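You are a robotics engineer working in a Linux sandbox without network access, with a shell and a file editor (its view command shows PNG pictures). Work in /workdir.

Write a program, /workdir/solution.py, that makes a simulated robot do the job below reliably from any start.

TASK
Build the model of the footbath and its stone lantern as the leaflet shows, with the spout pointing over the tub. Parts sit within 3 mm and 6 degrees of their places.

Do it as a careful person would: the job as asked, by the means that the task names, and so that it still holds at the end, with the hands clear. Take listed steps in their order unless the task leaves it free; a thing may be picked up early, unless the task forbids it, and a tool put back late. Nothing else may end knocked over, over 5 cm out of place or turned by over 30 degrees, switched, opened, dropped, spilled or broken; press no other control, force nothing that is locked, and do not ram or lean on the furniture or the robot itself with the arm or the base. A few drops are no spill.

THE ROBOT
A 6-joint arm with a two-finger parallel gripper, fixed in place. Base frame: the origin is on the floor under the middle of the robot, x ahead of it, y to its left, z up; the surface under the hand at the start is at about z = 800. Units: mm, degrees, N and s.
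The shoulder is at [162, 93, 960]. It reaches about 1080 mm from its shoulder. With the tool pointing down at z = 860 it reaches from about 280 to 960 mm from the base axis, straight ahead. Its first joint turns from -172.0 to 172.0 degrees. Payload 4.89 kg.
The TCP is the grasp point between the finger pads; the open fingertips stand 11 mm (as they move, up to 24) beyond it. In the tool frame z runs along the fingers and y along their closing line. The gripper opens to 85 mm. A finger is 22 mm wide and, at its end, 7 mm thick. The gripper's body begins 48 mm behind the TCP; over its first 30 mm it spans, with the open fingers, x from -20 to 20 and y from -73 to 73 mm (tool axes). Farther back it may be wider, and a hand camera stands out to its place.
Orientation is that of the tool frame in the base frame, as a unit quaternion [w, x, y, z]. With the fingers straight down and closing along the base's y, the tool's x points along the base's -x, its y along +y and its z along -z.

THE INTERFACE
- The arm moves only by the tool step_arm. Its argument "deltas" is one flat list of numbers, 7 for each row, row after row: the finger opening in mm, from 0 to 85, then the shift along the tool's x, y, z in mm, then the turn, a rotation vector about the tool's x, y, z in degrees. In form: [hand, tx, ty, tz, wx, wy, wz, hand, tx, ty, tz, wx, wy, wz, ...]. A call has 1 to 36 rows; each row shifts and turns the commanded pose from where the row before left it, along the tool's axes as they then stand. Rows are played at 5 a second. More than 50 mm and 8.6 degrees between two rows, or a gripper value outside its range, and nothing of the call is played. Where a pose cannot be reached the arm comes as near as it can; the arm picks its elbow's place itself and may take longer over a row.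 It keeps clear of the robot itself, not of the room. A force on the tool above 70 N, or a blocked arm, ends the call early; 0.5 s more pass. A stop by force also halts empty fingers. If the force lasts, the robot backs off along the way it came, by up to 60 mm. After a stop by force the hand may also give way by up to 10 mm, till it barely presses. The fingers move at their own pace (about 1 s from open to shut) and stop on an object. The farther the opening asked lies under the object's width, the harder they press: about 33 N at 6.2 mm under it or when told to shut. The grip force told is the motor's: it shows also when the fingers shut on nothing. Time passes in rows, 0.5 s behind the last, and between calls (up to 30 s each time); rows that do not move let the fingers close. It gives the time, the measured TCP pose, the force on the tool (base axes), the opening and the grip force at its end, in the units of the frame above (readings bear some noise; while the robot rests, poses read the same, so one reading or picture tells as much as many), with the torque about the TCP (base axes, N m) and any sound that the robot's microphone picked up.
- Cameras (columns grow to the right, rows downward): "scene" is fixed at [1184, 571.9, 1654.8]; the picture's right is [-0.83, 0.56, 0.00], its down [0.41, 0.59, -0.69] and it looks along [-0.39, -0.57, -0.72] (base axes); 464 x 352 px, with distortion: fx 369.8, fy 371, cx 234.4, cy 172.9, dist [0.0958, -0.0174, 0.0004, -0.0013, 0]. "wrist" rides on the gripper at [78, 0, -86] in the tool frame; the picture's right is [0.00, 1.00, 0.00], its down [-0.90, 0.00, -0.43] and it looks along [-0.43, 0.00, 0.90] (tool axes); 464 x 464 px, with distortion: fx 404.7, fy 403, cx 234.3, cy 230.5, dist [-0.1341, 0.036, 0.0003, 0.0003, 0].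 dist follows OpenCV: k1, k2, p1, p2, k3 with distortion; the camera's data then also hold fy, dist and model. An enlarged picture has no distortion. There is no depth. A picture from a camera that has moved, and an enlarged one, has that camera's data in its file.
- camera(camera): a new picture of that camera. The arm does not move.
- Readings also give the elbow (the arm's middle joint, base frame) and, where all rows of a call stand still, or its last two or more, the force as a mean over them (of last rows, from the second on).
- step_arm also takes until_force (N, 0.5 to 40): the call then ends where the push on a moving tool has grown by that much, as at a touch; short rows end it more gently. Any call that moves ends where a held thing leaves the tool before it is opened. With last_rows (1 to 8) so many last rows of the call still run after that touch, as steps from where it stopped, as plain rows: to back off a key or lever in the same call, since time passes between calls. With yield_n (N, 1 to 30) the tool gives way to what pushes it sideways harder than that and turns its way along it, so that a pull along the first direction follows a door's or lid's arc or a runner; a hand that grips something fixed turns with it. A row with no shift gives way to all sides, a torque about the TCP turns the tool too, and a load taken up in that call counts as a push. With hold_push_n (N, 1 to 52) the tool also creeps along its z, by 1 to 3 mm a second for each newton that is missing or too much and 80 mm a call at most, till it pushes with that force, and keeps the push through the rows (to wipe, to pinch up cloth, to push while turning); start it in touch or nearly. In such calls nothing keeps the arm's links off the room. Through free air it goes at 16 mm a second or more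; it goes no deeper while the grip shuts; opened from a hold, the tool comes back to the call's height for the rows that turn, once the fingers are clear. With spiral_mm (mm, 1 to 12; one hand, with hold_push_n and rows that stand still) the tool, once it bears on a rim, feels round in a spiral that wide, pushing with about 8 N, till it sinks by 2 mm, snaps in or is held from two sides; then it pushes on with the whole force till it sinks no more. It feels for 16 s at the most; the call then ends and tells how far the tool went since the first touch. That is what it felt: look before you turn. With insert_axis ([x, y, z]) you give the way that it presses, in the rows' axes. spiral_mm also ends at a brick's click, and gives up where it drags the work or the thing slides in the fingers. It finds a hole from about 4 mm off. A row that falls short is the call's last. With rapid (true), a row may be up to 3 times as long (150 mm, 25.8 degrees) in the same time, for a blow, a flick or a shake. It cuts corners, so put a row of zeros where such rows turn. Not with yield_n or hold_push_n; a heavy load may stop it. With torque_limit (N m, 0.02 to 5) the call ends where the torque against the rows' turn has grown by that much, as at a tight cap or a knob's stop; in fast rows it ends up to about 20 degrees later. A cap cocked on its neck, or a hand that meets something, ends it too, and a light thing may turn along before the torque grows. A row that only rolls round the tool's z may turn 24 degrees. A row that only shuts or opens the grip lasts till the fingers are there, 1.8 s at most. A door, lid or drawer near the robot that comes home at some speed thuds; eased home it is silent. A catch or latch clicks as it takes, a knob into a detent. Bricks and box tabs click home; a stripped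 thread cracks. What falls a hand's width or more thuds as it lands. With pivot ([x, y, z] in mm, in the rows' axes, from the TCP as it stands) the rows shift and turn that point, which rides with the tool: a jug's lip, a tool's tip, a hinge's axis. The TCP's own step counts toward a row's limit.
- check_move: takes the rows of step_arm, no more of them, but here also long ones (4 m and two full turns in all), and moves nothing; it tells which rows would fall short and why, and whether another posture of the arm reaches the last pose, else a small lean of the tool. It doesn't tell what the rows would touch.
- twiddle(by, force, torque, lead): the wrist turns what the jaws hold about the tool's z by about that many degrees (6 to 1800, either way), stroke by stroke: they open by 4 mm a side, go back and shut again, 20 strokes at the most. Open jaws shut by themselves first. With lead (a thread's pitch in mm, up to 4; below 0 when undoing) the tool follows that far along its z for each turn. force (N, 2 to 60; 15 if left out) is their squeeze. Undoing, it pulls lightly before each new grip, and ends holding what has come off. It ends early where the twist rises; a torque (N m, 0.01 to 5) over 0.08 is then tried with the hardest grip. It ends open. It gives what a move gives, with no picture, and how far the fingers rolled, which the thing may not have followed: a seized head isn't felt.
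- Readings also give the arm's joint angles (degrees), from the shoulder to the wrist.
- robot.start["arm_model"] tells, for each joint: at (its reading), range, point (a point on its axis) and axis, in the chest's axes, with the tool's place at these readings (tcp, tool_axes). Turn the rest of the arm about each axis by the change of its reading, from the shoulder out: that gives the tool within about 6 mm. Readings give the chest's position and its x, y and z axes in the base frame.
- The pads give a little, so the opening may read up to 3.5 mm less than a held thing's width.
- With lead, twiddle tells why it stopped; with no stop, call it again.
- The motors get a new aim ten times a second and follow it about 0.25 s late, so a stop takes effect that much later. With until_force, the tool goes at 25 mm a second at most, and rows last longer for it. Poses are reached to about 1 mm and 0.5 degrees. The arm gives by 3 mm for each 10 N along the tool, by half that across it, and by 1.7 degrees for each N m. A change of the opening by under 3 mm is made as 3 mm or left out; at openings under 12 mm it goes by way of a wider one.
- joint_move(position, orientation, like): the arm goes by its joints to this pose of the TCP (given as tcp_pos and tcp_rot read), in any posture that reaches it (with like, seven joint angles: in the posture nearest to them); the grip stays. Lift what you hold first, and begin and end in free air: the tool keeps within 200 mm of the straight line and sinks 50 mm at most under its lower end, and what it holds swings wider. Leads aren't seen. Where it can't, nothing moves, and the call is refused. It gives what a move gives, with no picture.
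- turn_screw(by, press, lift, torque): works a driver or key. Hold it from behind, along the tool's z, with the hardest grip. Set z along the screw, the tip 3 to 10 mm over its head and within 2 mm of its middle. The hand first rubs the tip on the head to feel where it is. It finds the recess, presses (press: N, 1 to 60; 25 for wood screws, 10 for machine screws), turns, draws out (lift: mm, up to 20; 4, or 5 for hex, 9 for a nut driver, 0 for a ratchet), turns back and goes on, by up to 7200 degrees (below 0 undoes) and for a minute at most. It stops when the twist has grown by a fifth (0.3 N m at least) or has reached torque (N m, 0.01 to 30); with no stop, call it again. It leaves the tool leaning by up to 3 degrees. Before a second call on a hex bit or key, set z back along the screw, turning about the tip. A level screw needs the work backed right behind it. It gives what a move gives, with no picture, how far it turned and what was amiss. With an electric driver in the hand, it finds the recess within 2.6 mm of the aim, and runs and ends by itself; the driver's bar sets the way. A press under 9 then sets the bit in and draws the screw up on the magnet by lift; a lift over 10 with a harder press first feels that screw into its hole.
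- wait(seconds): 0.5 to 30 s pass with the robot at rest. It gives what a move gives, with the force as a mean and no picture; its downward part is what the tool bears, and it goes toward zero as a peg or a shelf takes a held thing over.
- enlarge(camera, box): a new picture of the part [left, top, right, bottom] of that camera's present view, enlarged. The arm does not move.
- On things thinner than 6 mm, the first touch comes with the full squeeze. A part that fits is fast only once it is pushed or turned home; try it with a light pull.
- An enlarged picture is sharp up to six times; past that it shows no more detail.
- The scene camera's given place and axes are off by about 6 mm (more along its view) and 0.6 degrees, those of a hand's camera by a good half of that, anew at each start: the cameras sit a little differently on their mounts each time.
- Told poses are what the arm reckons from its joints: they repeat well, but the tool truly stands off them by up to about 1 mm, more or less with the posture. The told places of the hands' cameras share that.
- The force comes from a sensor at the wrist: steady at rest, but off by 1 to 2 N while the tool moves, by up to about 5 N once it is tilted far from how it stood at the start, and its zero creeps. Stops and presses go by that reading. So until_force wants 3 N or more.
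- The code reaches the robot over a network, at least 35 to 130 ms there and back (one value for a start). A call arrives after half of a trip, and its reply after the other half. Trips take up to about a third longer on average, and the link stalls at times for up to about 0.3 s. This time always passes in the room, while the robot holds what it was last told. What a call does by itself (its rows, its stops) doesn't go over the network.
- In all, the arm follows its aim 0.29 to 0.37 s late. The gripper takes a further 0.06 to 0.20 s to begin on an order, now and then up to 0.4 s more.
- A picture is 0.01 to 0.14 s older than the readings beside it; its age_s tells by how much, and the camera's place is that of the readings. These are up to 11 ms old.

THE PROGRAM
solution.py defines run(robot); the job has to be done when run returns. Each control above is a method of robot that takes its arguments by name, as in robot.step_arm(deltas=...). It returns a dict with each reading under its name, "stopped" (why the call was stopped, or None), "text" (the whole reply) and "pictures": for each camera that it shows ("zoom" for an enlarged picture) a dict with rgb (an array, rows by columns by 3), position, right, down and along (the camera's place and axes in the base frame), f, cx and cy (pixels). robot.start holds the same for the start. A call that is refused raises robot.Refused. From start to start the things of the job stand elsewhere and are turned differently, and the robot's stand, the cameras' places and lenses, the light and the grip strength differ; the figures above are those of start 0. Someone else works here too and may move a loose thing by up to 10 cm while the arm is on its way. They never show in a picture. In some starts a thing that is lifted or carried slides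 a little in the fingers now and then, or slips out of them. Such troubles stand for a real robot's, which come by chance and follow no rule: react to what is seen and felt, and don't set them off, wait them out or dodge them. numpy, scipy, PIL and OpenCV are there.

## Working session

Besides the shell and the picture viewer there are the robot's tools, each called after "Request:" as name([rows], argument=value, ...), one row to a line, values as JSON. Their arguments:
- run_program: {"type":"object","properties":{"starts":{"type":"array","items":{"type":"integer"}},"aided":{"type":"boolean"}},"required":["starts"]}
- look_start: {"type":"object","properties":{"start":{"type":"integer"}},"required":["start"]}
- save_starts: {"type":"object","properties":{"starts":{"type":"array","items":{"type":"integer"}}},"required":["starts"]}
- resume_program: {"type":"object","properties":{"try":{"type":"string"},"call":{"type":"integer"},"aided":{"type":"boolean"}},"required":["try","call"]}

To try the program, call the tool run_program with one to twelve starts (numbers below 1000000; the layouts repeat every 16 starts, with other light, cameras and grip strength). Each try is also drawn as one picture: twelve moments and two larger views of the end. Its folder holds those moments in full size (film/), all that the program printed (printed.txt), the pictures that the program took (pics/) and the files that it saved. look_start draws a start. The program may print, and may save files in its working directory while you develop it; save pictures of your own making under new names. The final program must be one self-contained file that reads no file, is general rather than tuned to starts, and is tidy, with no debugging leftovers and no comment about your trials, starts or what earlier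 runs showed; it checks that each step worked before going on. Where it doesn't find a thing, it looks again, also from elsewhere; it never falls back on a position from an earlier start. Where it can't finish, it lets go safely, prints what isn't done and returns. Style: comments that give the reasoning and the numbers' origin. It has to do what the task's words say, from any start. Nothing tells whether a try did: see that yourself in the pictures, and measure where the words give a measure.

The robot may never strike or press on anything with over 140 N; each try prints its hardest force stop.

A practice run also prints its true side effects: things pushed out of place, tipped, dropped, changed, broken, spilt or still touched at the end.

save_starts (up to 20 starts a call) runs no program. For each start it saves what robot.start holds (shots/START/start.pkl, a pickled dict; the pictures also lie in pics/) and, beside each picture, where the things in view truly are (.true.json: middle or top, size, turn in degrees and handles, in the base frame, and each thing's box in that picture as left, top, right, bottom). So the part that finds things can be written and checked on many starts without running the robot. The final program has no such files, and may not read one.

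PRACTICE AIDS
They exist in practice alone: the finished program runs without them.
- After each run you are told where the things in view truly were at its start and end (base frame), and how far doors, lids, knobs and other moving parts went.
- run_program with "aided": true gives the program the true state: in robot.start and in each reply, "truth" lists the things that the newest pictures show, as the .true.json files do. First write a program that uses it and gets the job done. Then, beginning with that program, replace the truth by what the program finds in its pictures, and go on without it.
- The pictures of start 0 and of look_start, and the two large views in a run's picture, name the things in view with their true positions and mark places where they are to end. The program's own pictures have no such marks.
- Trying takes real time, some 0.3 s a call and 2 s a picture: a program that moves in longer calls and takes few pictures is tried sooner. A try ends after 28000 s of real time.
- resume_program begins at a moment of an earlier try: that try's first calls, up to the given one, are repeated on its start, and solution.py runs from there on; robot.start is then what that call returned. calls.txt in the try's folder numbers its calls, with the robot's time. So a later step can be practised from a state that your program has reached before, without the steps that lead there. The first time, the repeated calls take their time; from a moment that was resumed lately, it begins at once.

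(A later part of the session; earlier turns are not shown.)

```bash
cd /workdir && cat src/a_head.py src/b_shape.py
```

```text
"""Builds the footbath model and its stone lantern in the leaflet's order."""
import contextlib
import itertools
from collections import Counter
from functools import cached_property, lru_cache, partial

import cv2
import numpy as np
from scipy import ndimage
from scipy.spatial import ConvexHull, cKDTree
from scipy.spatial.distance import cdist
from scipy.spatial.transform import Rotation

# ------------------------------------------------------------------ poses
# A pose is a 4 x 4 matrix. Lengths are in mm, angles in degrees.

X, Y, Z = np.eye(3)


def unit(v):
    v = np.asarray(v, float)
    return v / np.maximum(np.linalg.norm(v, axis=-1, keepdims=True), 1e-9)


def shift(x=0.0, y=0.0, z=0.0):
    pose = np.eye(4)
    pose[:3, 3] = x, y, z
    return pose


def turn(x=0.0, y=0.0, z=0.0):
    """The turn by this rotation vector."""
    pose = np.eye(4)
    pose[:3, :3] = cv2.Rodrigues(np.radians([x, y, z]))[0]
    return pose


def frame_at(point, axes=None):
    frame = np.eye(4) if axes is None else axes.copy()
    frame[:3, 3] = point
    return frame


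def inverse(pose):
    out = np.eye(4)
    out[:3, :3] = pose[:3, :3].T
    out[:3, 3] = -pose[:3, 3] @ pose[:3, :3]
    return out


def carry(pose, points):
    return np.asarray(points, float) @ pose[:3, :3].T + pose[:3, 3]


def carry_each(poses, points):
    return points @ poses[:, :3, :3].transpose(0, 2, 1) + poses[:, None, :3, 3]


def rotvec(pose):
    return Rotation.from_matrix(pose[:3, :3]).as_rotvec(degrees=True)


def heading(v):
    return float(np.degrees(np.arctan2(v[1], v[0])))


def angle(a, b):
    return float(np.degrees(np.arccos(np.clip(unit(a) @ unit(b), -1, 1))))


def norm(v):
    return float(np.linalg.norm(v))


def lengths(vectors):
    return np.linalg.norm(vectors, axis=-1)


def nudge(steps):
    """Six numbers (shift, then turn) as a pose, or rows of six as poses."""
    poses = np.tile(np.eye(4), (*steps.shape[:-1], 1, 1))
    poses[..., :3, 3] = steps[..., :3]
    poses[..., :3, :3] = Rotation.from_rotvec(steps[..., 3:], degrees=True).as_matrix()
    return poses


# ----------------------------------------------------------------- shapes

# The paints as ranges of log(red / green), log(blue / green) and log(brightness), each less
# the table's in the same picture, which cancels the camera's colour cast and exposure.
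PAINTS = {
    "red": ((0.45, -0.2, -1.5), (1.3, 0.3, 0.1)),
    "brown": ((0.10, -0.15, -1.8), (0.36, 0.2, -0.55)),
    "slate": ((-0.34, 0.22, -1.5), (-0.12, 0.48, -0.42)),
    "stone": ((-0.26, 0.12, -1.3), (-0.06, 0.34, 0.0)),
    "white": ((-0.24, 0.13, -0.7), (-0.06, 0.34, 0.9)),
    "water": ((-1.8, 0.2, -1.0), (-0.5, 0.7, 0.2)),
    "green": ((-0.8, -0.9, -1.3), (-0.16, -0.05, 0.1)),
    "yellow": ((-0.05, -1.0, -1.0), (0.25, -0.3, 0.4)),
}
GREYS = {"slate", "stone", "white", "plate"}        # shade turns one of these into another


def rect(z, length, width, x=0.0, y=0.0):
    return [(x + a * length / 2, y + b * width / 2, z)
            for a, b in ((-1, -1), (1, -1), (1, 1), (-1, 1))]


def circle(centre, u, v, count=12):
    a = np.linspace(0, 2 * np.pi, count, endpoint=False)[:, None]
    return centre + np.cos(a) * np.asarray(u) + np.sin(a) * np.asarray(v)


class Solid:
    """A convex body skinned over rings of corners. Its edges are rounded by
    `bevel`; on a `smooth` one they show only as its outline."""

    def __init__(self, paint, rings, bevel=0.0, smooth=False):
        rings = np.array(rings, float)
        levels, n = rings.shape[:2]
        self.paint, self.rings, self.bevel, self.smooth, self.marks = paint, rings, bevel, smooth, []
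        self.corners = rings.reshape(-1, 3)
        loops = [list(range(n)), list(range((levels - 1) * n, levels * n))]
        loops += [[k * n + i, k * n + (i + 1) % n, (k + 1) * n + (i + 1) % n, (k + 1) * n + i]
                  for k in range(levels - 1) for i in range(n)]
        self.faces, sides = [], {}
        for loop in loops:
            face = self.corners[loop]
            normal = unit(np.cross(face, np.roll(face, -1, 0)).sum(0))
            normal *= np.sign(normal @ (face[0] - self.corners.mean(0)))
            self.faces.append((face, normal))
            for pair in zip(loop, loop[1:] + loop[:1]):
                sides.setdefault(tuple(sorted(pair)), []).append(normal)
        self.edges = [(self.corners[i], self.corners[j], *two) for (i, j), two in sides.items()]
        self.normals = np.array([normal for _, normal in self.faces])
        self.offsets = np.array([normal @ face[0] for face, normal in self.faces])

    def outside(self, points):
        """About how far the points lie outside (below 0: inside)."""
        return (points @ self.normals.T - self.offsets).max(1)

    def hides(self, points, eye, grow):
        """Whether the solid, grown by so much, cuts each point's line of sight."""
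        depth = points @ self.normals.T - self.offsets - grow
        slope = (eye - points) @ self.normals.T
        slope[np.abs(slope) < 1e-9] = 1e-9
        cut = -depth / slope
        enter = np.where(slope < 0, cut, 0).max(1, initial=0)
        return enter < np.where(slope > 0, cut, 1).min(1, initial=1)


def block(paint, *levels, x=0.0, y=0.0, bevel=0.0):
    """An upright solid through rectangles, each given as (z, length, width)."""
    return Solid(paint, [rect(*level, x, y) for level in levels], bevel)


def prism(paint, outline, length, bevel=0.0):
    """An outline of (y, z) corners drawn out along x."""
    return Solid(paint, [[(x, y, z) for y, z in outline] for x in (-length / 2, length / 2)], bevel)


def spread(corners, spacing):
    """Points all over a convex face, its edges included."""
    corners = np.asarray(corners, float)
    u = unit(corners[1] - corners[0])
    v = np.cross(unit(np.cross(u, corners[2] - corners[1])), u)
    flat = (corners - corners[0]) @ np.stack([u, v], 1)
    axes = [np.arange(lo + spacing / 2, hi, spacing) for lo, hi in zip(flat.min(0), flat.max(0))]
    grid = np.stack(np.meshgrid(*axes), -1).reshape(-1, 2)
    for a, b in zip(flat, np.roll(flat, -1, 0)):
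        grid = grid[(grid - a) @ [a[1] - b[1], b[0] - a[0]] > 0]
    rim = [np.linspace(a, b, int(norm(b - a) / spacing) + 1, endpoint=False)
           for a, b in zip(corners, np.roll(corners, -1, 0))]
    return np.vstack(rim + [corners[0] + grid @ np.stack([u, v])])


class Shape:
    """A kind of thing, upright, with its origin under its middle.

    marks: (paint, corners, normal) of holes and painted patches.
    turns: into how many like positions a full turn about z brings it.
    flats: pairs of faces for the pads, as (axis across them, low corner, high corner).
    """

    def __init__(self, name, solids, marks=(), turns=1, flats=(), reversible=False):
        self.name, self.solids, self.turns, self.flats = name, solids, turns, flats
        self.marks = [(paint, np.array(corners, float), n) for paint, corners, n in marks]
        for solid in solids:
            solid.marks = [mark for mark in self.marks if solid.outside(mark[1]).max() < 0.5]
        self.paints = {solid.paint for solid in solids} | {mark[0] for mark in marks}
        self.corners = np.vstack([solid.corners for solid in solids])
        self.middle = middle_of(self.corners)
        self.painted = np.vstack([solid.corners for solid in solids if solid.paint in PAINTS]
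                                 + [corners for paint, corners, _ in self.marks if paint in PAINTS] or [self.corners])
        self.paint_middle, self.paint_length = middle_of(self.painted), np.ptp(self.painted, axis=0).max()
        self.radius = np.linalg.norm(self.corners - self.middle, axis=1).max()
        self.height = self.corners[:, 2].max()
        self.likes = [turn(z=360 * k / turns) for k in range(turns)]
        if reversible:
            self.likes += [like @ shift(z=self.height) @ turn(x=180) for like in self.likes]
        faces = [face for solid in solids for face, _ in solid.faces]
        self.skin = np.vstack([spread(face, max(3, self.radius / 30)) for face in faces])
        self.rough = thin_out(self.skin, max(8, self.radius / 14))
        self._sample_edges()

    def _sample_edges(self):
        edges = [(*edge, solid.bevel, solid.smooth) for solid in self.solids
                 for edge in solid.edges if edge[2] @ edge[3] < 0.999]
        edges += [(a, b, n, n, 0.0, False) for _, corners, n in self.marks
                  for a, b in zip(corners, np.roll(corners, -1, 0))]
        # Short edges are sampled more densely: they alone fix a beam along its length.
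        samples = [(a + (b - a) * t, unit(b - a), *rest) for a, b, *rest in edges
                   for t in np.linspace(0, 1, int(norm(b - a) ** 0.65) + 3)[1:-1]]
        self.edge_points = [np.array(column) for column in zip(*samples)]

    def outside(self, points):
        return np.min([solid.outside(points) for solid in self.solids], 0)

    def tilt(self, pose):
        """How far from upright it is at that pose."""
        return min(angle((pose @ like)[:3, 2], Z) for like in self.likes)

    def apart(self, pose, other):
        """How far its corners are from each other at the two poses, like positions counting as one."""
        return lengths(carry_each(pose @ np.array(self.likes), self.corners) - carry(other, self.corners)).max(1).min()

    @cached_property
    def girths(self):
        """How far it reaches from each of its axes."""
        return np.array([lengths(np.cross(self.corners - self.middle, axis)).max() for axis in (X, Y, Z)])

    def filling(self, paints):
        """Some points on its faces of these paints, 2 mm in from their outline."""
        points = [spread(corners, 3) for paint, corners, _ in self.marks if paint in paints]
        for solid in self.solids:
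            skin = np.vstack([spread(face, 3) for face, _ in solid.faces])
            points += [skin - 2 * unit(skin - solid.corners.mean(0))] * (solid.paint in paints)
        points = np.vstack(points)
        # Each next one is the farthest from those before it, so the corners are among them.
        picks, apart = [], lengths(points - self.middle)
        for _ in range(60):
            picks.append(points[apart.argmax()])
            apart = np.minimum(apart, lengths(points - picks[-1]))
        return np.array(picks)

    @cached_property
    def balance(self):
        """About where the centre of mass is."""
        return np.average([solid.corners.mean(0) for solid in self.solids], 0,
                          [ConvexHull(solid.corners).volume for solid in self.solids])

    @cached_property
    def rests(self):
        """The ways in which it can lie on the table, upright first: on each face
        of its hull that has the centre of mass above it."""
        hull = ConvexHull(self.corners).equations
        rests = [shift(z=TABLE)]
        for plane in hull:
            up = -plane[:3]
            under = self.balance + up * (plane[:3] @ self.balance + plane[3])
            known = any(angle(up, like[:3, :3] @ rest[2, :3]) < 2 for rest in rests for like in self.likes)
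            if not known and (hull[:, :3] @ under + hull[:, 3]).max() < 0.01:
                axis = unit(np.cross(up, Z)) if up[2] > -0.999 else X
                rests.append(shift(z=TABLE - plane[3]) @ turn(*axis * angle(up, Z)))
        return rests

    def nearest_rest(self, pose):
        return max((rest @ like for rest in self.rests for like in self.likes), key=lambda rest: rest[2, :3] @ pose[2, :3])


def middle_of(points):
    return (points.min(0) + points.max(0)) / 2


def thin_out(points, cell):
    return points[np.unique(np.round(points / cell), axis=0, return_index=True)[1]]


def hole(z, length, width, x=0.0, y=0.0, normal=Z):
    return "hole", rect(z, length, width, x, y), normal


def patches(paint, y, x_range, z_range, turns):
    """A patch on the side at y, repeated round the z axis."""
    (x0, x1), (z0, z1) = x_range, z_range
    corners = [(x0, y, z0), (x1, y, z0), (x1, y, z1), (x0, y, z1)]
    ways = [turn(z=360 * k / turns) for k in range(turns)]
    return [(paint, carry(way, corners), way[:3, 1]) for way in ways]


def foot(paint, length, width, top=10.0, x=0.0, taper=3.5):
    """A chamfered tenon that points down."""
    return block(paint, (0, length - taper, width - taper), (2.5, length, width), (top, length, width), x=x)


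def peg(paint, bottom, top, tip, chamfer):
    """A chamfered tenon that points up."""
    return block(paint, (bottom, 8, 8), (top - chamfer, 8, 8), (top, tip, tip))


def beam(name, paint, length, mortises):
    marks = [hole(z, size, 8.6, x, normal=normal) for x, size in mortises
             for z, normal in ((0, -Z), (11, Z))]
    flats = [(axis, (-length / 2, -8, 0), (length / 2, 8, 11)) for axis in (1, 2)]
    return Shape(name, [block(paint, (0, length, 16), (11, length, 16))], marks, 2, flats, True)


# The kit's sizes, measured by fitting these shapes to enlarged pictures from several sides.
TABLE = 800.0
DECK = 18.0     # the base's upper face over the table
BASE = Shape(
    "base", [block("plate", (2, 230, 144), (DECK, 230, 144), x=22)],
    [hole(DECK, 9.4, 9.4, x, y) for x, y in ((-58, -42), (-58, 42), (58, -42), (58, 42), (-50, 0), (112, -44))]
    + [hole(DECK, 6.5, 16.5, x, y) for x in (-26, 26) for y in (-34, 34)]
    + [("plate", rect(DECK, 76.7, 40.9), Z),
       ("green", circle((110.3, 26, DECK + 0.2), 19.8 * X, 33.7 * Y, 24), Z)])
TUB = Shape(
    "tub", [block("wood", (0, 72.5, 36.5), (2.5, 76, 40), (17, 76, 40))],
    [("water", rect(17, 67, 31), Z)], 2,
    [(1, (-38, -20, 2.5), (38, 20, 17)), (0, (-38, -20, 2.5), (38, 20, 17))])
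SPOUT = Shape(
    "spout",
    [foot("green", 9, 9), block("green", (10, 14, 14), (40, 14, 14), bevel=2.5),
     Solid("green", [circle(centre, (0.72, 0, 2.91), 3 * Y) for centre in ((6, 0, 33.4), (23.3, 0, 29.1))],
           smooth=True)],
    flats=[(1, (-6, -7, 11), (6, 7, 39)), (0, (-7, -6, 11), (7, 6, 27))])
BENCH = Shape(
    "bench",
    [foot("red", 6, 15.8, 17, x, 2.6) for x in (-26, 26)] + [block("red", (17, 70, 15.8), (25, 70, 15.8), bevel=0.7)],
    turns=2, flats=[(axis, (-35, -8, 17), (35, 8, 25)) for axis in (1, 0)])
POST = Shape(
    "post",
    [foot("brown", 9, 9), block("brown", (10, 14, 14), (72, 14, 14), bevel=0.6), peg("brown", 72, 93.5, 4, 3)],
    turns=4, flats=[(axis, (-7, -7, 10), (7, 7, 72)) for axis in (0, 1)])
SHORT_BEAM = beam("short beam", "red", 114, ((-42, 8.6), (0, 24.4), (42, 8.6)))
LONG_BEAM = beam("long beam", "brown", 160, ((-58, 8.6), (58, 8.6)))
GABLE = Shape(
    "gable",
    [foot("brown", 24, 8), block("white", (10, 65, 12), (26.4, 65, 12), (41, 16, 12)), peg("brown", 41, 51, 4, 3)],
    [mark for x, top in ((-19, 32), (0, 41), (19, 32)) for mark in patches("brown", 6.2, (x - 2, x + 2), (10, top), 2)],
    2, [(1, (-16, -6, 10), (16, 6, 39)), (0, (-32.5, -6, 10), (32.5, 6, 26.4))])
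ROOF = Shape(
    "roof",
    [prism("slate", [(12 * s, 33), (66 * s, 0), (66 * s, 5), (12 * s, 36.5)], 168) for s in (-1, 1)]
    + [block("slate", (33, 172, 24), (52.5, 172, 24))],
    [hole(52.5, 24.6, 10.5)], 2, [(1, (-86, -12, 40), (86, 12, 52.5))])
VENT = Shape(
    "steam vent",
    [foot("brown", 24, 10), block("white", (10, 36, 22), (23, 36, 22)),
     prism("slate", [(-16, 23), (16, 23), (16, 31), (0, 38), (-16, 31)], 46, 0.7)],
    turns=2, flats=[(1, (-23, -16, 23), (23, 16, 31)), (0, (-23, -14, 23), (23, 14, 34))])
PILLAR = Shape(
    "stone pillar",
    [foot("stone", 9, 9), block("stone", (10, 16, 16), (38, 16, 16), bevel=1.6), peg("stone", 38, 45.5, 4.6, 2.4)],
    turns=4, flats=[(axis, (-8, -8, 11), (8, 8, 37)) for axis in (0, 1)])
LIGHT_BOX = Shape(
    "light box", [block("stone", (0, 24, 24), (20, 24, 24), bevel=1.0), peg("stone", 20, 27, 4.6, 2.4)],
    patches("yellow", 12.2, (-5.5, 5.5), (6, 16), 4) + [hole(0, 8.6, 8.6, normal=-Z)],
    4, [(axis, (-12, -12, 0), (12, 12, 20)) for axis in (0, 1)])
HAT = Shape(
    "stone hat",
    [block("stone", (0, 36, 36), (9, 36, 36), (18, 7, 7), bevel=0.6),
     Solid("stone", [circle(z * Z, r * X, r * Y) for z, r in ((17.5, 3.6), (20, 4.7), (22.4, 4.1), (27, 0.5))],
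           smooth=True)],
    [hole(0, 8.6, 8.6, normal=-Z)], 4, [(axis, (-18, -18, 0), (18, 18, 9)) for axis in (0, 1)])
RACK = Shape(
    "rack", [block("wood", (0, 190, 130), (18, 190, 130))],
    [hole(18, length, 10.5, x, -45) for x, length in ((-75, 10.5), (-25, 10.5), (60, 25.2))])
# The leaflet is an A3 sheet on a board that leans back by 30 degrees, with a foot behind it.
LEAFLET = Shape(
    "leaflet", [prism("white", [(0, 0), (4, 0), (153, 262), (149, 264)], 422),
                block("white", (0, 422, 188), (2, 422, 188), y=98)])
# The fully open pads in the tool's frame: dark rubber on bright plates, with rounded tips.
PADS = Shape(
    "pads", [block("pad", (-28, 22, 6.65), (8.3, 22, 6.65), (10.4, 18, 6.65), y=y) for y in (-46.18, 46.18)],
    [("pad", [(11.05, side * y, z) for y, z in ((44.4, -28), (49.5, -28), (49.5, 8.3), (44.4, 8.3))], X)
     for side in (-1, 1)])

RACKED = ([(POST, shift(x, 45, 8)) for x in (-75, -25, 25, 75)]
          + [(GABLE, shift(x, 0, 8)) for x in (-50, 50)])
# The posts shade the rack to their own colour, so the full rack is found by its edges alone.
FULL_RACK = Shape(
    "rack", RACK.solids + [Solid("wood", carry(pose, solid.rings), solid.bevel)
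                           for shape, pose in RACKED for solid in shape.solids], RACK.marks)

# The leaflet's steps 2 to 13: the part, its place on the base, and how deep its joint is.
# The tub goes in before the spout, whose pipe (its x axis) then points over it.
STEPS = (
    [(TUB, shift(0, 0, DECK - 6), 6), (SPOUT, shift(-50, 0, DECK - 10), 10)]
    + [(BENCH, shift(0, y, DECK - 6), 6) for y in (34, -34)]
    + [(POST, shift(x, y, DECK - 10), 10) for y in (42, -42) for x in (58, -58)]
    + [(SHORT_BEAM, shift(x, 0, DECK + 62) @ turn(z=90), 21.5) for x in (-58, 58)]
    + [(LONG_BEAM, shift(0, y, DECK + 73), 10.5) for y in (42, -42)]
    + [(GABLE, shift(x, 0, DECK + 63) @ turn(z=90), 10) for x in (58, -58)]
    + [(LONG_BEAM, shift(0, 0, DECK + 104), 10), (ROOF, shift(0, 0, DECK + 76), 6),
       (VENT, shift(0, 0, DECK + 118.5), 10), (PILLAR, shift(112, -44, DECK - 10), 10),
       (LIGHT_BOX, shift(112, -44, DECK + 28), 7.5), (HAT, shift(112, -44, DECK + 48), 7)])
KIT = [shape for shape, _, _ in STEPS]


class Body:
    """A thing in the room. `seat` is its place on the base once it is built in."""

    def __init__(self, shape, pose):
        self.shape, self.pose, self.seat = shape, pose, None

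    @property
    def middle(self):
        return carry(self.pose, self.shape.middle)

    @property
    def corners(self):
        return carry(self.pose, self.shape.corners)

    def depth_in(self, others):
        """How far it reaches into the table or any of the others."""
        points = carry(self.pose, self.shape.skin)
        near = [other for other in others if norm(other.middle - self.middle) < other.shape.radius + self.shape.radius]
        return max([TABLE - points[:, 2].min()]
                   + [-other.shape.outside(carry(inverse(other.pose), points)).min() for other in near])

    def overhangs(self, points, margin=0.0):
        """Which points lie within its outline as seen from above."""
        sides = ConvexHull(self.corners[:, :2]).equations
        return (points[:, :2] @ sides[:, :2].T + sides[:, 2]).max(1) < margin


def without(bodies, *left_out):
    return [body for body in bodies if body not in left_out]
```

```bash
cd /workdir && cat src/c_arm.py src/d_view.py
```

```text
# ---------------------------------------------------------------- the arm

# Lengths as robot.start["arm_model"] tells them.
SHOULDER = np.array([60.0, 0.0, 960.0])     # on the first joint's axis
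UPPER_ARM, FOREARM, WRIST_ASIDE, WRIST_LINK, WRIST_TO_TCP = 425.0, 392.0, 134.0, 100.0, 242.1
DOWN = turn(y=180)
LINK_MARGIN = 16.0      # the leaflet's top, which the links pass, is known to about 10 mm


class Trouble(Exception):
    """A step did not work out; the message says how."""


class Dropped(Trouble):
    """The held part has left the fingers."""


class Bumped(Trouble):
    """The hand has met something that was not expected there."""


class OutOfReach(Trouble):
    """The robot would not take a pose that seemed to be within its reach."""


class Misfit(Trouble):
    """A part does not go into its joint."""


class Lost(Trouble):
    """Trying again would not help."""


def posture(tool):
    """The last joint's angle and the links as (end, end, radius), elbow up;
    None where that is out of reach or near a joint's end or a singular posture."""
    along = tool[:3, 2]
    wrist = tool[:3, 3] - WRIST_TO_TCP * along
    out = wrist - SHOULDER
    if np.hypot(*out[:2]) < 300:
        return None
    first = np.arctan2(out[1], out[0]) - np.arcsin(WRIST_ASIDE / np.hypot(*out[:2]))
    ahead = np.array([np.cos(first), np.sin(first), 0])
    aside = np.array([-ahead[1], ahead[0], 0])
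    link = unit((along @ ahead) * Z - along[2] * ahead)
    knuckle = wrist - WRIST_LINK * link
    r, h = (knuckle - SHOULDER) @ ahead, knuckle[2] - SHOULDER[2]
    bend = (r * r + h * h - UPPER_ARM ** 2 - FOREARM ** 2) / (2 * UPPER_ARM * FOREARM)
    if not -0.74 < bend < 0.975 or abs(along @ aside) > 0.93:     # elbow within 13 to 138 degrees
        return None
    second = np.arctan2(r, h) - np.arctan2(FOREARM * np.sqrt(1 - bend ** 2), UPPER_ARM + FOREARM * bend)
    elbow = SHOULDER + UPPER_ARM * (np.sin(second) * ahead + np.cos(second) * Z)
    if (elbow + 138 * aside)[0] < -105:     # by check_move, the upper arm meets the robot's mast at x = -145
        return None
    roll = np.degrees(np.arctan2(link @ tool[:3, 1], -link @ tool[:3, 0]))
    forearm_end = knuckle - 127 * aside
    return roll, [(SHOULDER + 138 * aside, elbow + 138 * aside, 62), (elbow, elbow + 160 * aside, 68),
                  (elbow, forearm_end, 64), (forearm_end - 20 * aside, knuckle, 62), (knuckle, wrist, 55),
                  (wrist, tool[:3, 3] - 110 * along, 48)]


def fingertip(opening):
    """How far the tips stand beyond the TCP: they swing on 57 mm links, from 11 to 24 mm."""
    return min(24.0, np.sqrt(57.15 ** 2 - (opening / 2 - 5) ** 2) - 32.1)


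def hand_boxes(opening):
    """The half of the hand at y > 0 as boxes (low corner, high corner), from the stated
    sizes and from pictures: pad, finger, two links, body, barrel, and the camera
    with its stalk and 6 mm to spare."""
    y, tip = opening / 2, fingertip(opening)
    return np.array([[(-11, y, tip - 38), (11, y + 7.5, tip)],
                     [(-8, y + 7, tip - 38), (8, y + 15, tip - 4)],
                     [(-20, y + 2, -48), (20, y + 24, tip - 34)],
                     [(-20, y + 2, -48), (20, min(73, y + 42), tip - 46)],
                     [(-20, 0, -80), (20, 73, -48)],
                     [(-38, 0, -145), (38, 40, -74)],
                     [(38, 0, -128), (110, 26, -70)]])


def hand_gap(points, opening):
    """The least distance from the hand of points given in the tool's frame."""
    points = np.column_stack([points[:, 0], np.abs(points[:, 1]), points[:, 2]])
    points = points[((points > (-65, -1, -170)) & (points < (135, 100, 50))).all(1)]
    gap = 25.0
    for low, high in hand_boxes(opening) if len(points) else ():
        beyond = np.maximum(np.maximum(low - points, points - high), 0)
        gap = min(gap, np.sqrt(np.einsum("ij,ij->i", beyond, beyond).min()))
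    return gap


def hand_height(tool, opening):
    """The height of the hand's lowest corner over the table."""
    up = np.array([tool[2, 0], -abs(tool[2, 1]), tool[2, 2]])
    return tool[2, 3] + (hand_boxes(opening) * up).min(1).sum(1).min() - TABLE


def between(start, end, stride=42.0, swing=7.5):
    """Poses from after start to end, a row apart. The hand rolls the way that
    keeps the last joint within its range."""
    ends = posture(start), posture(end)
    lean = unit(np.cross(start[:3, 2], end[:3, 2])) * angle(start[:3, 2], end[:3, 2])
    twist = heading((inverse(turn(*lean) @ start) @ end)[:3, 0])
    if all(ends):
        twist += 360 * round((ends[1][0] - ends[0][0] - twist) / 360)
    way = end[:3, 3] - start[:3, 3]
    count = int(max(norm(way) / stride, np.hypot(norm(lean), twist) / swing)) + 1
    poses = []
    for t in np.arange(1, count + 1) / count:
        pose = turn(*lean * t) @ start @ turn(z=twist * t)
        pose[:3, 3] = start[:3, 3] + way * t
        poses.append(pose)
    return poses


class Room:
    """What the arm has to keep clear of, as points on the things' faces."""

    def __init__(self, bodies):
        none = [np.zeros((0, 3))]
        self.skin = np.vstack(none + [carry(body.pose, body.shape.skin) for body in bodies])
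        self.rough = np.vstack(none + [carry(body.pose, body.shape.rough) for body in bodies])
        self.tall = self.rough[self.rough[:, 2] > TABLE + 60]
        self.tree = cKDTree(self.rough)

    def link_gap(self, tool, roll_limit=168.0):
        """How far the arm's links are from the things and the table; below 0 out of reach."""
        found = posture(tool)
        if not found or abs(found[0]) > roll_limit:
            return -np.inf
        gap = np.inf
        for a, b, radius in found[1]:
            offsets = self.tall - a
            offsets -= np.clip(offsets @ (b - a) / ((b - a) @ (b - a)), 0, 1)[:, None] * (b - a)
            nearest = np.sqrt(np.einsum("ij,ij->i", offsets, offsets).min(initial=1e9))
            gap = min(gap, min(nearest, a[2] - TABLE, b[2] - TABLE) - radius)
        return gap

    def gap(self, tool, opening):
        """The hand's distance from the things, up to 25 mm."""
        return hand_gap(carry(inverse(tool), self.skin), opening)

    def free(self, tool, opening, load, margin, link_margin=0.0):
        """Whether arm, hand and load (points in the tool's frame) pass here."""
        if hand_height(tool, opening) < margin or self.link_gap(tool, 173.0) < max(margin, link_margin):
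            return False
        if hand_gap(carry(inverse(tool), self.rough), opening) < margin:
            return False
        if load is None:
            return True
        load = carry(tool, load)
        return (load[:, 2].min() > TABLE + margin
                and self.tree.query(load, distance_upper_bound=margin)[0].min() >= margin)

    def route(self, start, end, opening, load=None):
        """A clear way as a list of poses, or None. It keeps 20 mm off everything,
        less only near its two ends."""
        link_margin = min(LINK_MARGIN, self.link_gap(start, 180.0)) - 4

        def clear(pose):
            travelled = min(norm(pose[:3, 3] - other[:3, 3]) for other in (start, end))
            return travelled < 1 or self.free(pose, opening, load, min(20.0, 1 + travelled / 4), link_margin)

        for stations in self._detours(start, end):
            legs = list(zip([start] + stations, stations + [end]))
            if all(map(clear, stations)) and all(clear(pose) for leg in legs for pose in between(*leg, 18.0)):
                return [pose for leg in legs for pose in between(*leg)]
        return None

    @staticmethod
    def _detours(start, end):
        def raised(pose, z, inward):
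            toward = unit((SHOULDER - pose[:3, 3]) * (1, 1, 0))
            rise = max(0.0, z - pose[2, 3])
            return [shift(*(rise * (Z + inward * toward))) @ pose] if rise > 1 else []

        if norm(start[:2, 3] - end[:2, 3]) < 40:
            yield []
        # From 130 mm up, hand and load pass over any loose part, wherever it has got to.
        heights = TABLE + np.array([130, 170, 210, 250, 300, 350, 400])
        for z, inward in itertools.product(heights, (0.0, 0.4, 1.0)):
            yield raised(start, z, inward) + raised(end, z, inward)
        direct = between(start, end, 10.0)
        for z, share, radius in itertools.product(heights[1:], (0.5, 0.0, 0.99), (700, 780, 600)):
            via = direct[int(share * len(direct))].copy()
            toward = unit((direct[len(direct) // 2][:3, 3] - SHOULDER) * (1, 1, 0))
            via[:3, 3] = *(SHOULDER + radius * toward)[:2], z
            for lift, inward in ((z, 0.0), (z, 0.5), (heights[0], 0.4)):
                yield raised(start, lift, inward) + [via] + raised(end, lift, inward)


class Arm:
    """Turns poses into rows and keeps the last readings."""

    def __init__(self, robot):
        self.robot = robot
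        self.asked = 85.0       # the opening that the rows ask for
        self._read(robot.start)

    def _read(self, reply):
        w, x, y, z = reply["tcp_rot"]
        self.tool = shift(*reply["tcp_pos"])
        self.tool[:3, :3] = Rotation.from_quat([x, y, z, w]).as_matrix()
        self.opening, self.roll = reply["opening"], reply["joint angles"][-1]
        self.lost_hold = "left the tool" in (reply.get("stopped") or "")
        self.force = np.array(reply.get("mean force", reply["ft_force"]))

    def play(self, poses, still=2, **options):
        """Goes through the poses, then stands for some rows so that the arm stops
        ringing. Returns why it was stopped, or None."""
        poses = list(poses) or [self.tool]
        poses += poses[-1:] * still
        while poses:
            poses = between(self.tool, poses[0], 48.0, 8.3) + poses[1:]
            batch, poses = poses[:36], poses[36:]
            steps = [inverse(a) @ b for a, b in zip([self.tool] + batch, batch)]
            rows = [float(n) for step in steps for n in (self.asked, *step[:3, 3], *rotvec(step))]
            reply = self.robot.step_arm(deltas=rows, **options)
            self._read(reply)
            if reply["stopped"]:
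                return reply["stopped"]
            if "out of reach" in reply["text"]:
                raise OutOfReach("the arm fell short")
        return None

    def line(self, goal, stride=42.0, still=2, **options):
        return self.play(between(self.tool, goal, stride), still, **options)

    def fingers(self, opening):
        self.asked = float(np.clip(opening, 0, 85))
        self.play([], still=2)


# --------------------------------------------------------------- pictures

def camera_pose(picture):
    pose = shift(*picture["position"])
    left, _, right = np.linalg.svd(np.stack([picture[k] for k in ("right", "down", "along")], 1))
    pose[:3, :3] = left @ right
    return pose


def distance_from(mask):
    """How many pixels each pixel is from the mask."""
    return cv2.distanceTransform((~mask).astype(np.uint8), cv2.DIST_L2, 3).clip(0, 99)


def finger_solids(opening):
    return [block("hand", (low[2], *(high - low)[:2]), (high[2], *(high - low)[:2]), y=side * (low[1] + high[1]) / 2)
            for low, high in hand_boxes(opening)[:4] for side in (-1, 1)]


class Sight:
    """What the wrist camera sees, or would see, with the tool at some pose."""

    def __init__(self, tool, pose, f, centre, size, fingers):
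        self.tool, self.pose, self.f, self.fingers = tool, pose, f, fingers
        self.centre, self.size = np.array(centre), np.array(size)

    @property
    def eye(self):
        return self.pose[:3, 3]

    def project(self, points):
        local = (points - self.eye) @ self.pose[:3, :3]
        return local[..., :2] / np.maximum(local[..., 2:], 5.0) * self.f + self.centre

    def ground(self, pixels, z):
        """Where the pixels' lines of sight meet the level z."""
        flat = (np.asarray(pixels, float) - self.centre) / self.f
        rays = flat @ self.pose[:3, :2].T + self.pose[:3, 2]
        return self.eye + rays * ((z - self.eye[2]) / np.minimum(rays[..., 2:], -0.05))

    def scale(self, point):
        """Pixels to the mm at that point."""
        return self.f / np.maximum((point - self.eye) @ self.pose[:3, 2], 5.0)

    def within(self, pixels, border=3):
        return ((pixels >= border) & (pixels < self.size - 1 - border)).all(-1)

    def hidden(self, points, others):
        """Which points lie behind the fingers or other bodies."""
        hidden = np.zeros(len(points), bool)
        if not len(points):
            return hidden
        middle = points.mean(0)
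        width, sight = np.linalg.norm(points - middle, axis=1).max(), unit(self.eye - middle)
        groups = [(body.shape.solids, body.pose, -0.5) for body in others
                  if norm(np.cross(body.middle - middle, sight)) < width + body.shape.radius]
        for solids, pose, grow in groups + [(self.fingers, self.tool, 0.4)]:
            local, eye = carry(inverse(pose), points), carry(inverse(pose), self.eye)
            for solid in solids:
                hidden |= solid.hides(local, eye, grow)
        return hidden

    def shows(self, points, others, border=3):
        return self.within(self.project(points), border) & ~self.hidden(points, others)

    def outline(self, body, others=()):
        """Points on the body's visible edges, the edges' directions, and which of them
        are sure to show (outlines and marks, unlike creases within one colour)."""
        points, along, n1, n2, bevel, smooth = body.shape.edge_points
        eye = carry(inverse(body.pose), self.eye)
        sight = unit(eye - points)
        front, back = np.sort([(sight * n).sum(1) for n in (n1, n2)], 0)[::-1]
        rim = back < 0
        # A rounded edge shows where the line of sight grazes it.
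        graze = unit(np.cross(along, sight))
        graze *= np.sign((graze * (n1 + n2)).sum(1, keepdims=True))
        fold = (n1 * n2).sum(1, keepdims=True)
        seen = points + bevel[:, None] * (np.where(rim[:, None], graze, unit(n1 + n2)) - (n1 + n2) / (1 + fold))
        seen = carry(body.pose, seen)
        keep = np.flatnonzero((front > 0.05) & (rim | ~smooth & (back > 0.1)) & self.within(self.project(seen)))
        for solid in body.shape.solids:
            keep = keep[~solid.hides(points[keep], eye, -0.05)]
        keep = keep[~self.hidden(seen[keep], others)]
        return seen[keep], along[keep] @ body.pose[:3, :3].T, (rim | (fold[:, 0] > 0.999))[keep]

    def outlines(self, bodies, others):
        """The same for several bodies together."""
        return [np.concatenate(column) for column in zip(*(self.outline(body, without(bodies, body) + others) for body in bodies))]

    def cover(self, bodies, fingers=False):
        """The mask of the pixels that these bodies take up."""
        mask = np.zeros(self.size[::-1], np.uint8)
        groups = [(body.shape.solids, body.pose) for body in bodies]
        for solids, pose in groups + [(self.fingers, self.tool)] * fingers:
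            for solid in solids:
                pixels = self.project(carry(pose, solid.corners)).round().astype(np.int32)
                cv2.fillConvexPoly(mask, cv2.convexHull(pixels), 1)
        return mask > 0

    def painted(self, bodies, paints=tuple(PAINTS)):
        """The mask of the pixels where the bodies show one of these paints."""
        mask = np.zeros(self.size[::-1], np.uint8)
        for body in sorted(bodies, key=lambda body: body.middle[2]):
            eye = carry(inverse(body.pose), self.eye)
            for solid in sorted(body.shape.solids, key=lambda solid: -norm(solid.corners.mean(0) - eye)):
                for paint, corners, normal in [(solid.paint, *face) for face in solid.faces] + solid.marks:
                    if normal @ (eye - corners[0]) > 0:
                        pixels = self.project(carry(body.pose, corners)).round().astype(np.int32)
                        cv2.fillConvexPoly(mask, pixels, int(paint in paints))
        return mask > 0

    def traced(self, bodies):
        """The mask of the pixels on and beside the bodies' visible edges."""
        mask = np.zeros(self.size[::-1], np.uint8)
        for body in bodies:
            points, along, _ = self.outline(body, without(bodies, body))
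            reach = 0.5 * (2 * body.shape.radius) ** 0.35       # half the spacing of its edge points
            strokes = self.project(np.stack([points - reach * along, points + reach * along], 1))
            cv2.polylines(mask, list(strokes.round().astype(np.int32)), False, 1, 5)
        return mask > 0

    def sample(self, image, points):
        u, v = np.moveaxis(np.clip(self.project(points).round().astype(int), 0, self.size - 1), -1, 0)
        return image[v, u]


class View(Sight):
    """A picture of the wrist camera, without distortion. `mount` is the camera's pose on the tool."""

    def __init__(self, picture, tool, mount, opening, tint):
        self.rgb, self.tint = picture["rgb"], tint
        centre = np.array([picture["cx"], picture["cy"]]) - 0.5     # told from the pixels' corners
        super().__init__(tool, tool @ mount, float(picture["f"]), centre, self.rgb.shape[1::-1],
                         finger_solids(opening))
        if "dist" in picture:
            lens, ideal = (np.array([[self.f, 0, centre[0]], [0, fy, centre[1]], [0, 0, 1]])
                           for fy in (picture["fy"], self.f))
            maps = cv2.initUndistortRectifyMap(lens, np.array(picture["dist"], float), None, ideal,
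                                               self.rgb.shape[1::-1], cv2.CV_32FC1)
            self.rgb = cv2.remap(self.rgb, *maps, cv2.INTER_CUBIC, borderMode=cv2.BORDER_REPLICATE)
        self.smooth = cv2.GaussianBlur(self.rgb.astype(np.float32), (0, 0), 0.9)
        self._paints = {}

    @cached_property
    def tones(self):
        logs = np.log(self.smooth + 6)      # 6 grey levels keep the grain out of dark places
        return np.dstack([logs[..., 0] - logs[..., 1], logs[..., 2] - logs[..., 1], logs.mean(2)])

    @cached_property
    def table_tone(self):
        """The middle of the tones that lie near the table's known tint."""
        tones, tone = self.tones[::4, ::4].reshape(-1, 3), np.array([*self.tint, 4.9])
        for reach in (0.12, 0.08):
            near = (np.linalg.norm(tones[:, :2] - tone[:2], axis=1) < reach) & (tones[:, 2] > 4.0)
            if near.mean() > 0.02:
                tone = np.median(tones[near], 0)
        return tone.astype(np.float32)

    def paint(self, names):
        """How well each pixel fits one of these paints, from 0 to 1."""
        names = frozenset(names).intersection(PAINTS)
        if names not in self._paints:
            tones, best = self.tones - self.table_tone, np.zeros(self.size[::-1], np.float32)
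            for low, high in np.float32([PAINTS[name] for name in names]):
                beyond = np.maximum(np.maximum(low - tones, tones - high), 0) / np.float32([0.05, 0.06, 0.18])
                best = np.maximum(best, np.exp(-np.einsum("ijk,ijk->ij", beyond, beyond)))
            self._paints[names] = best
        return self._paints[names]

    def edges_across(self, points, along, reach):
        """Looks for edges up to `reach` mm to either side of each point. Returns the
        directions looked in, and the offsets (mm) and strengths (0 to 1) of the three best."""
        pixels = self.project(points)
        tangent = unit(self.project(points + 0.1 * along) - pixels)
        normal = tangent[:, ::-1] * (1, -1)
        across = unit(np.cross(along, self.eye - points))
        gain = ((self.project(points + 0.1 * across) - pixels) * normal).sum(1) / 0.1
        half = int(max(2.0, reach * np.median(np.abs(gain)))) + 2
        steps = np.arange(-half, half + 0.1, 0.5)
        grid = pixels[:, None] + steps[:, None] * normal[:, None]
        profile = np.mean([cv2.remap(self.smooth, (grid + k * tangent[:, None]).astype(np.float32), None,
                                     cv2.INTER_CUBIC, borderMode=cv2.BORDER_REPLICATE) for k in (-2, 0, 2)], 0)
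        slope = np.linalg.norm(profile[:, 2:] - profile[:, :-2], axis=2)
        before, here, after = slope[:, :-2], slope[:, 1:-1], slope[:, 2:]
        # Grain gives slopes of about 1 grey level a pixel, soft shadows 2 % of the brightness.
        faint = 1.5 + 0.03 * profile[:, 2:-2].mean(2)
        strength = ((here >= before) & (here > after)) * here ** 2 / (here ** 2 + faint ** 2)
        offsets = steps[2:-2] + 0.25 * (before - after) / np.minimum(before - 2 * here + after, -1e-6)
        best = np.argsort(-strength, 1)[:, :3]
        return (across, np.take_along_axis(offsets, best, 1) / gain[:, None],
                np.take_along_axis(strength, best, 1))

    @cached_property
    def edges(self):
        """A mask of the edges for each of 8 directions."""
        level = 1.5 + 0.03 * self.smooth.mean(2, keepdims=True)
        dx, dy = (cv2.Sobel(self.smooth, cv2.CV_32F, k, 1 - k) * (12.5 / level) for k in (1, 0))
        edges = cv2.Canny(dx.astype(np.int16), dy.astype(np.int16), 45, 90, L2gradient=True) > 0
        twice = np.arctan2(-2 * (dx * dy).sum(2), (dy * dy - dx * dx).sum(2))
        return np.array([edges & (np.cos(twice - k * np.pi / 4) > 0.72) for k in range(8)])

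    @cached_property
    def edge_distances(self):
        return np.array([distance_from(mask) for mask in self.edges])


class Eyes:
    """Takes the wrist camera's pictures."""

    def __init__(self, robot, arm):
        self.robot, self.arm = robot, arm
        self.lens = robot.start["pictures"]["wrist"]
        self.told_mount = self.mount = inverse(arm.tool) @ camera_pose(self.lens)
        self.tint = np.zeros(2)     # the table's log(red / green) and log(blue / green)

    def _view(self, picture):
        # The told places of camera and TCP disagree by up to 1 mm. The arm is steered
        # by the TCP's, so the pictures go by that too.
        tool = frame_at(self.arm.tool[:3, 3], camera_pose(picture) @ inverse(self.told_mount))
        return View(picture, tool, self.mount, self.arm.opening, self.tint)

    def sight(self, tool, opening):
        return Sight(tool, tool @ self.mount, self.lens["f"], (self.lens["cx"], self.lens["cy"]),
                     self.lens["rgb"].shape[1::-1], finger_solids(opening))

    def wide(self):
        return self._view(self.robot.camera(camera="wrist")["pictures"]["wrist"])

    def close(self, points, margin):
        """A picture enlarged round these points, with about so many mm to spare."""
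        sight = self.sight(self.arm.tool, self.arm.opening)
        flat = np.clip((sight.project(points) - sight.centre) / sight.f, -0.7, 0.7)
        pixels = flat * (1 + self.lens["dist"][0] * (flat ** 2).sum(1, keepdims=True)) * sight.f + sight.centre
        low, high = np.clip([pixels.min(0), pixels.max(0)], 0, sight.size)
        side = max((high - low).max() + 2 * margin * np.median(sight.scale(points)), sight.size[0] / 6)
        if side > 0.85 * sight.size[0]:
            return self.wide()
        corner = np.clip((low + high - side) / 2, 0, sight.size - side)
        box = [int(n) for n in (*corner, *(corner.astype(int) + side))]
        return self._view(self.robot.enlarge(camera="wrist", box=box)["pictures"]["zoom"])
```

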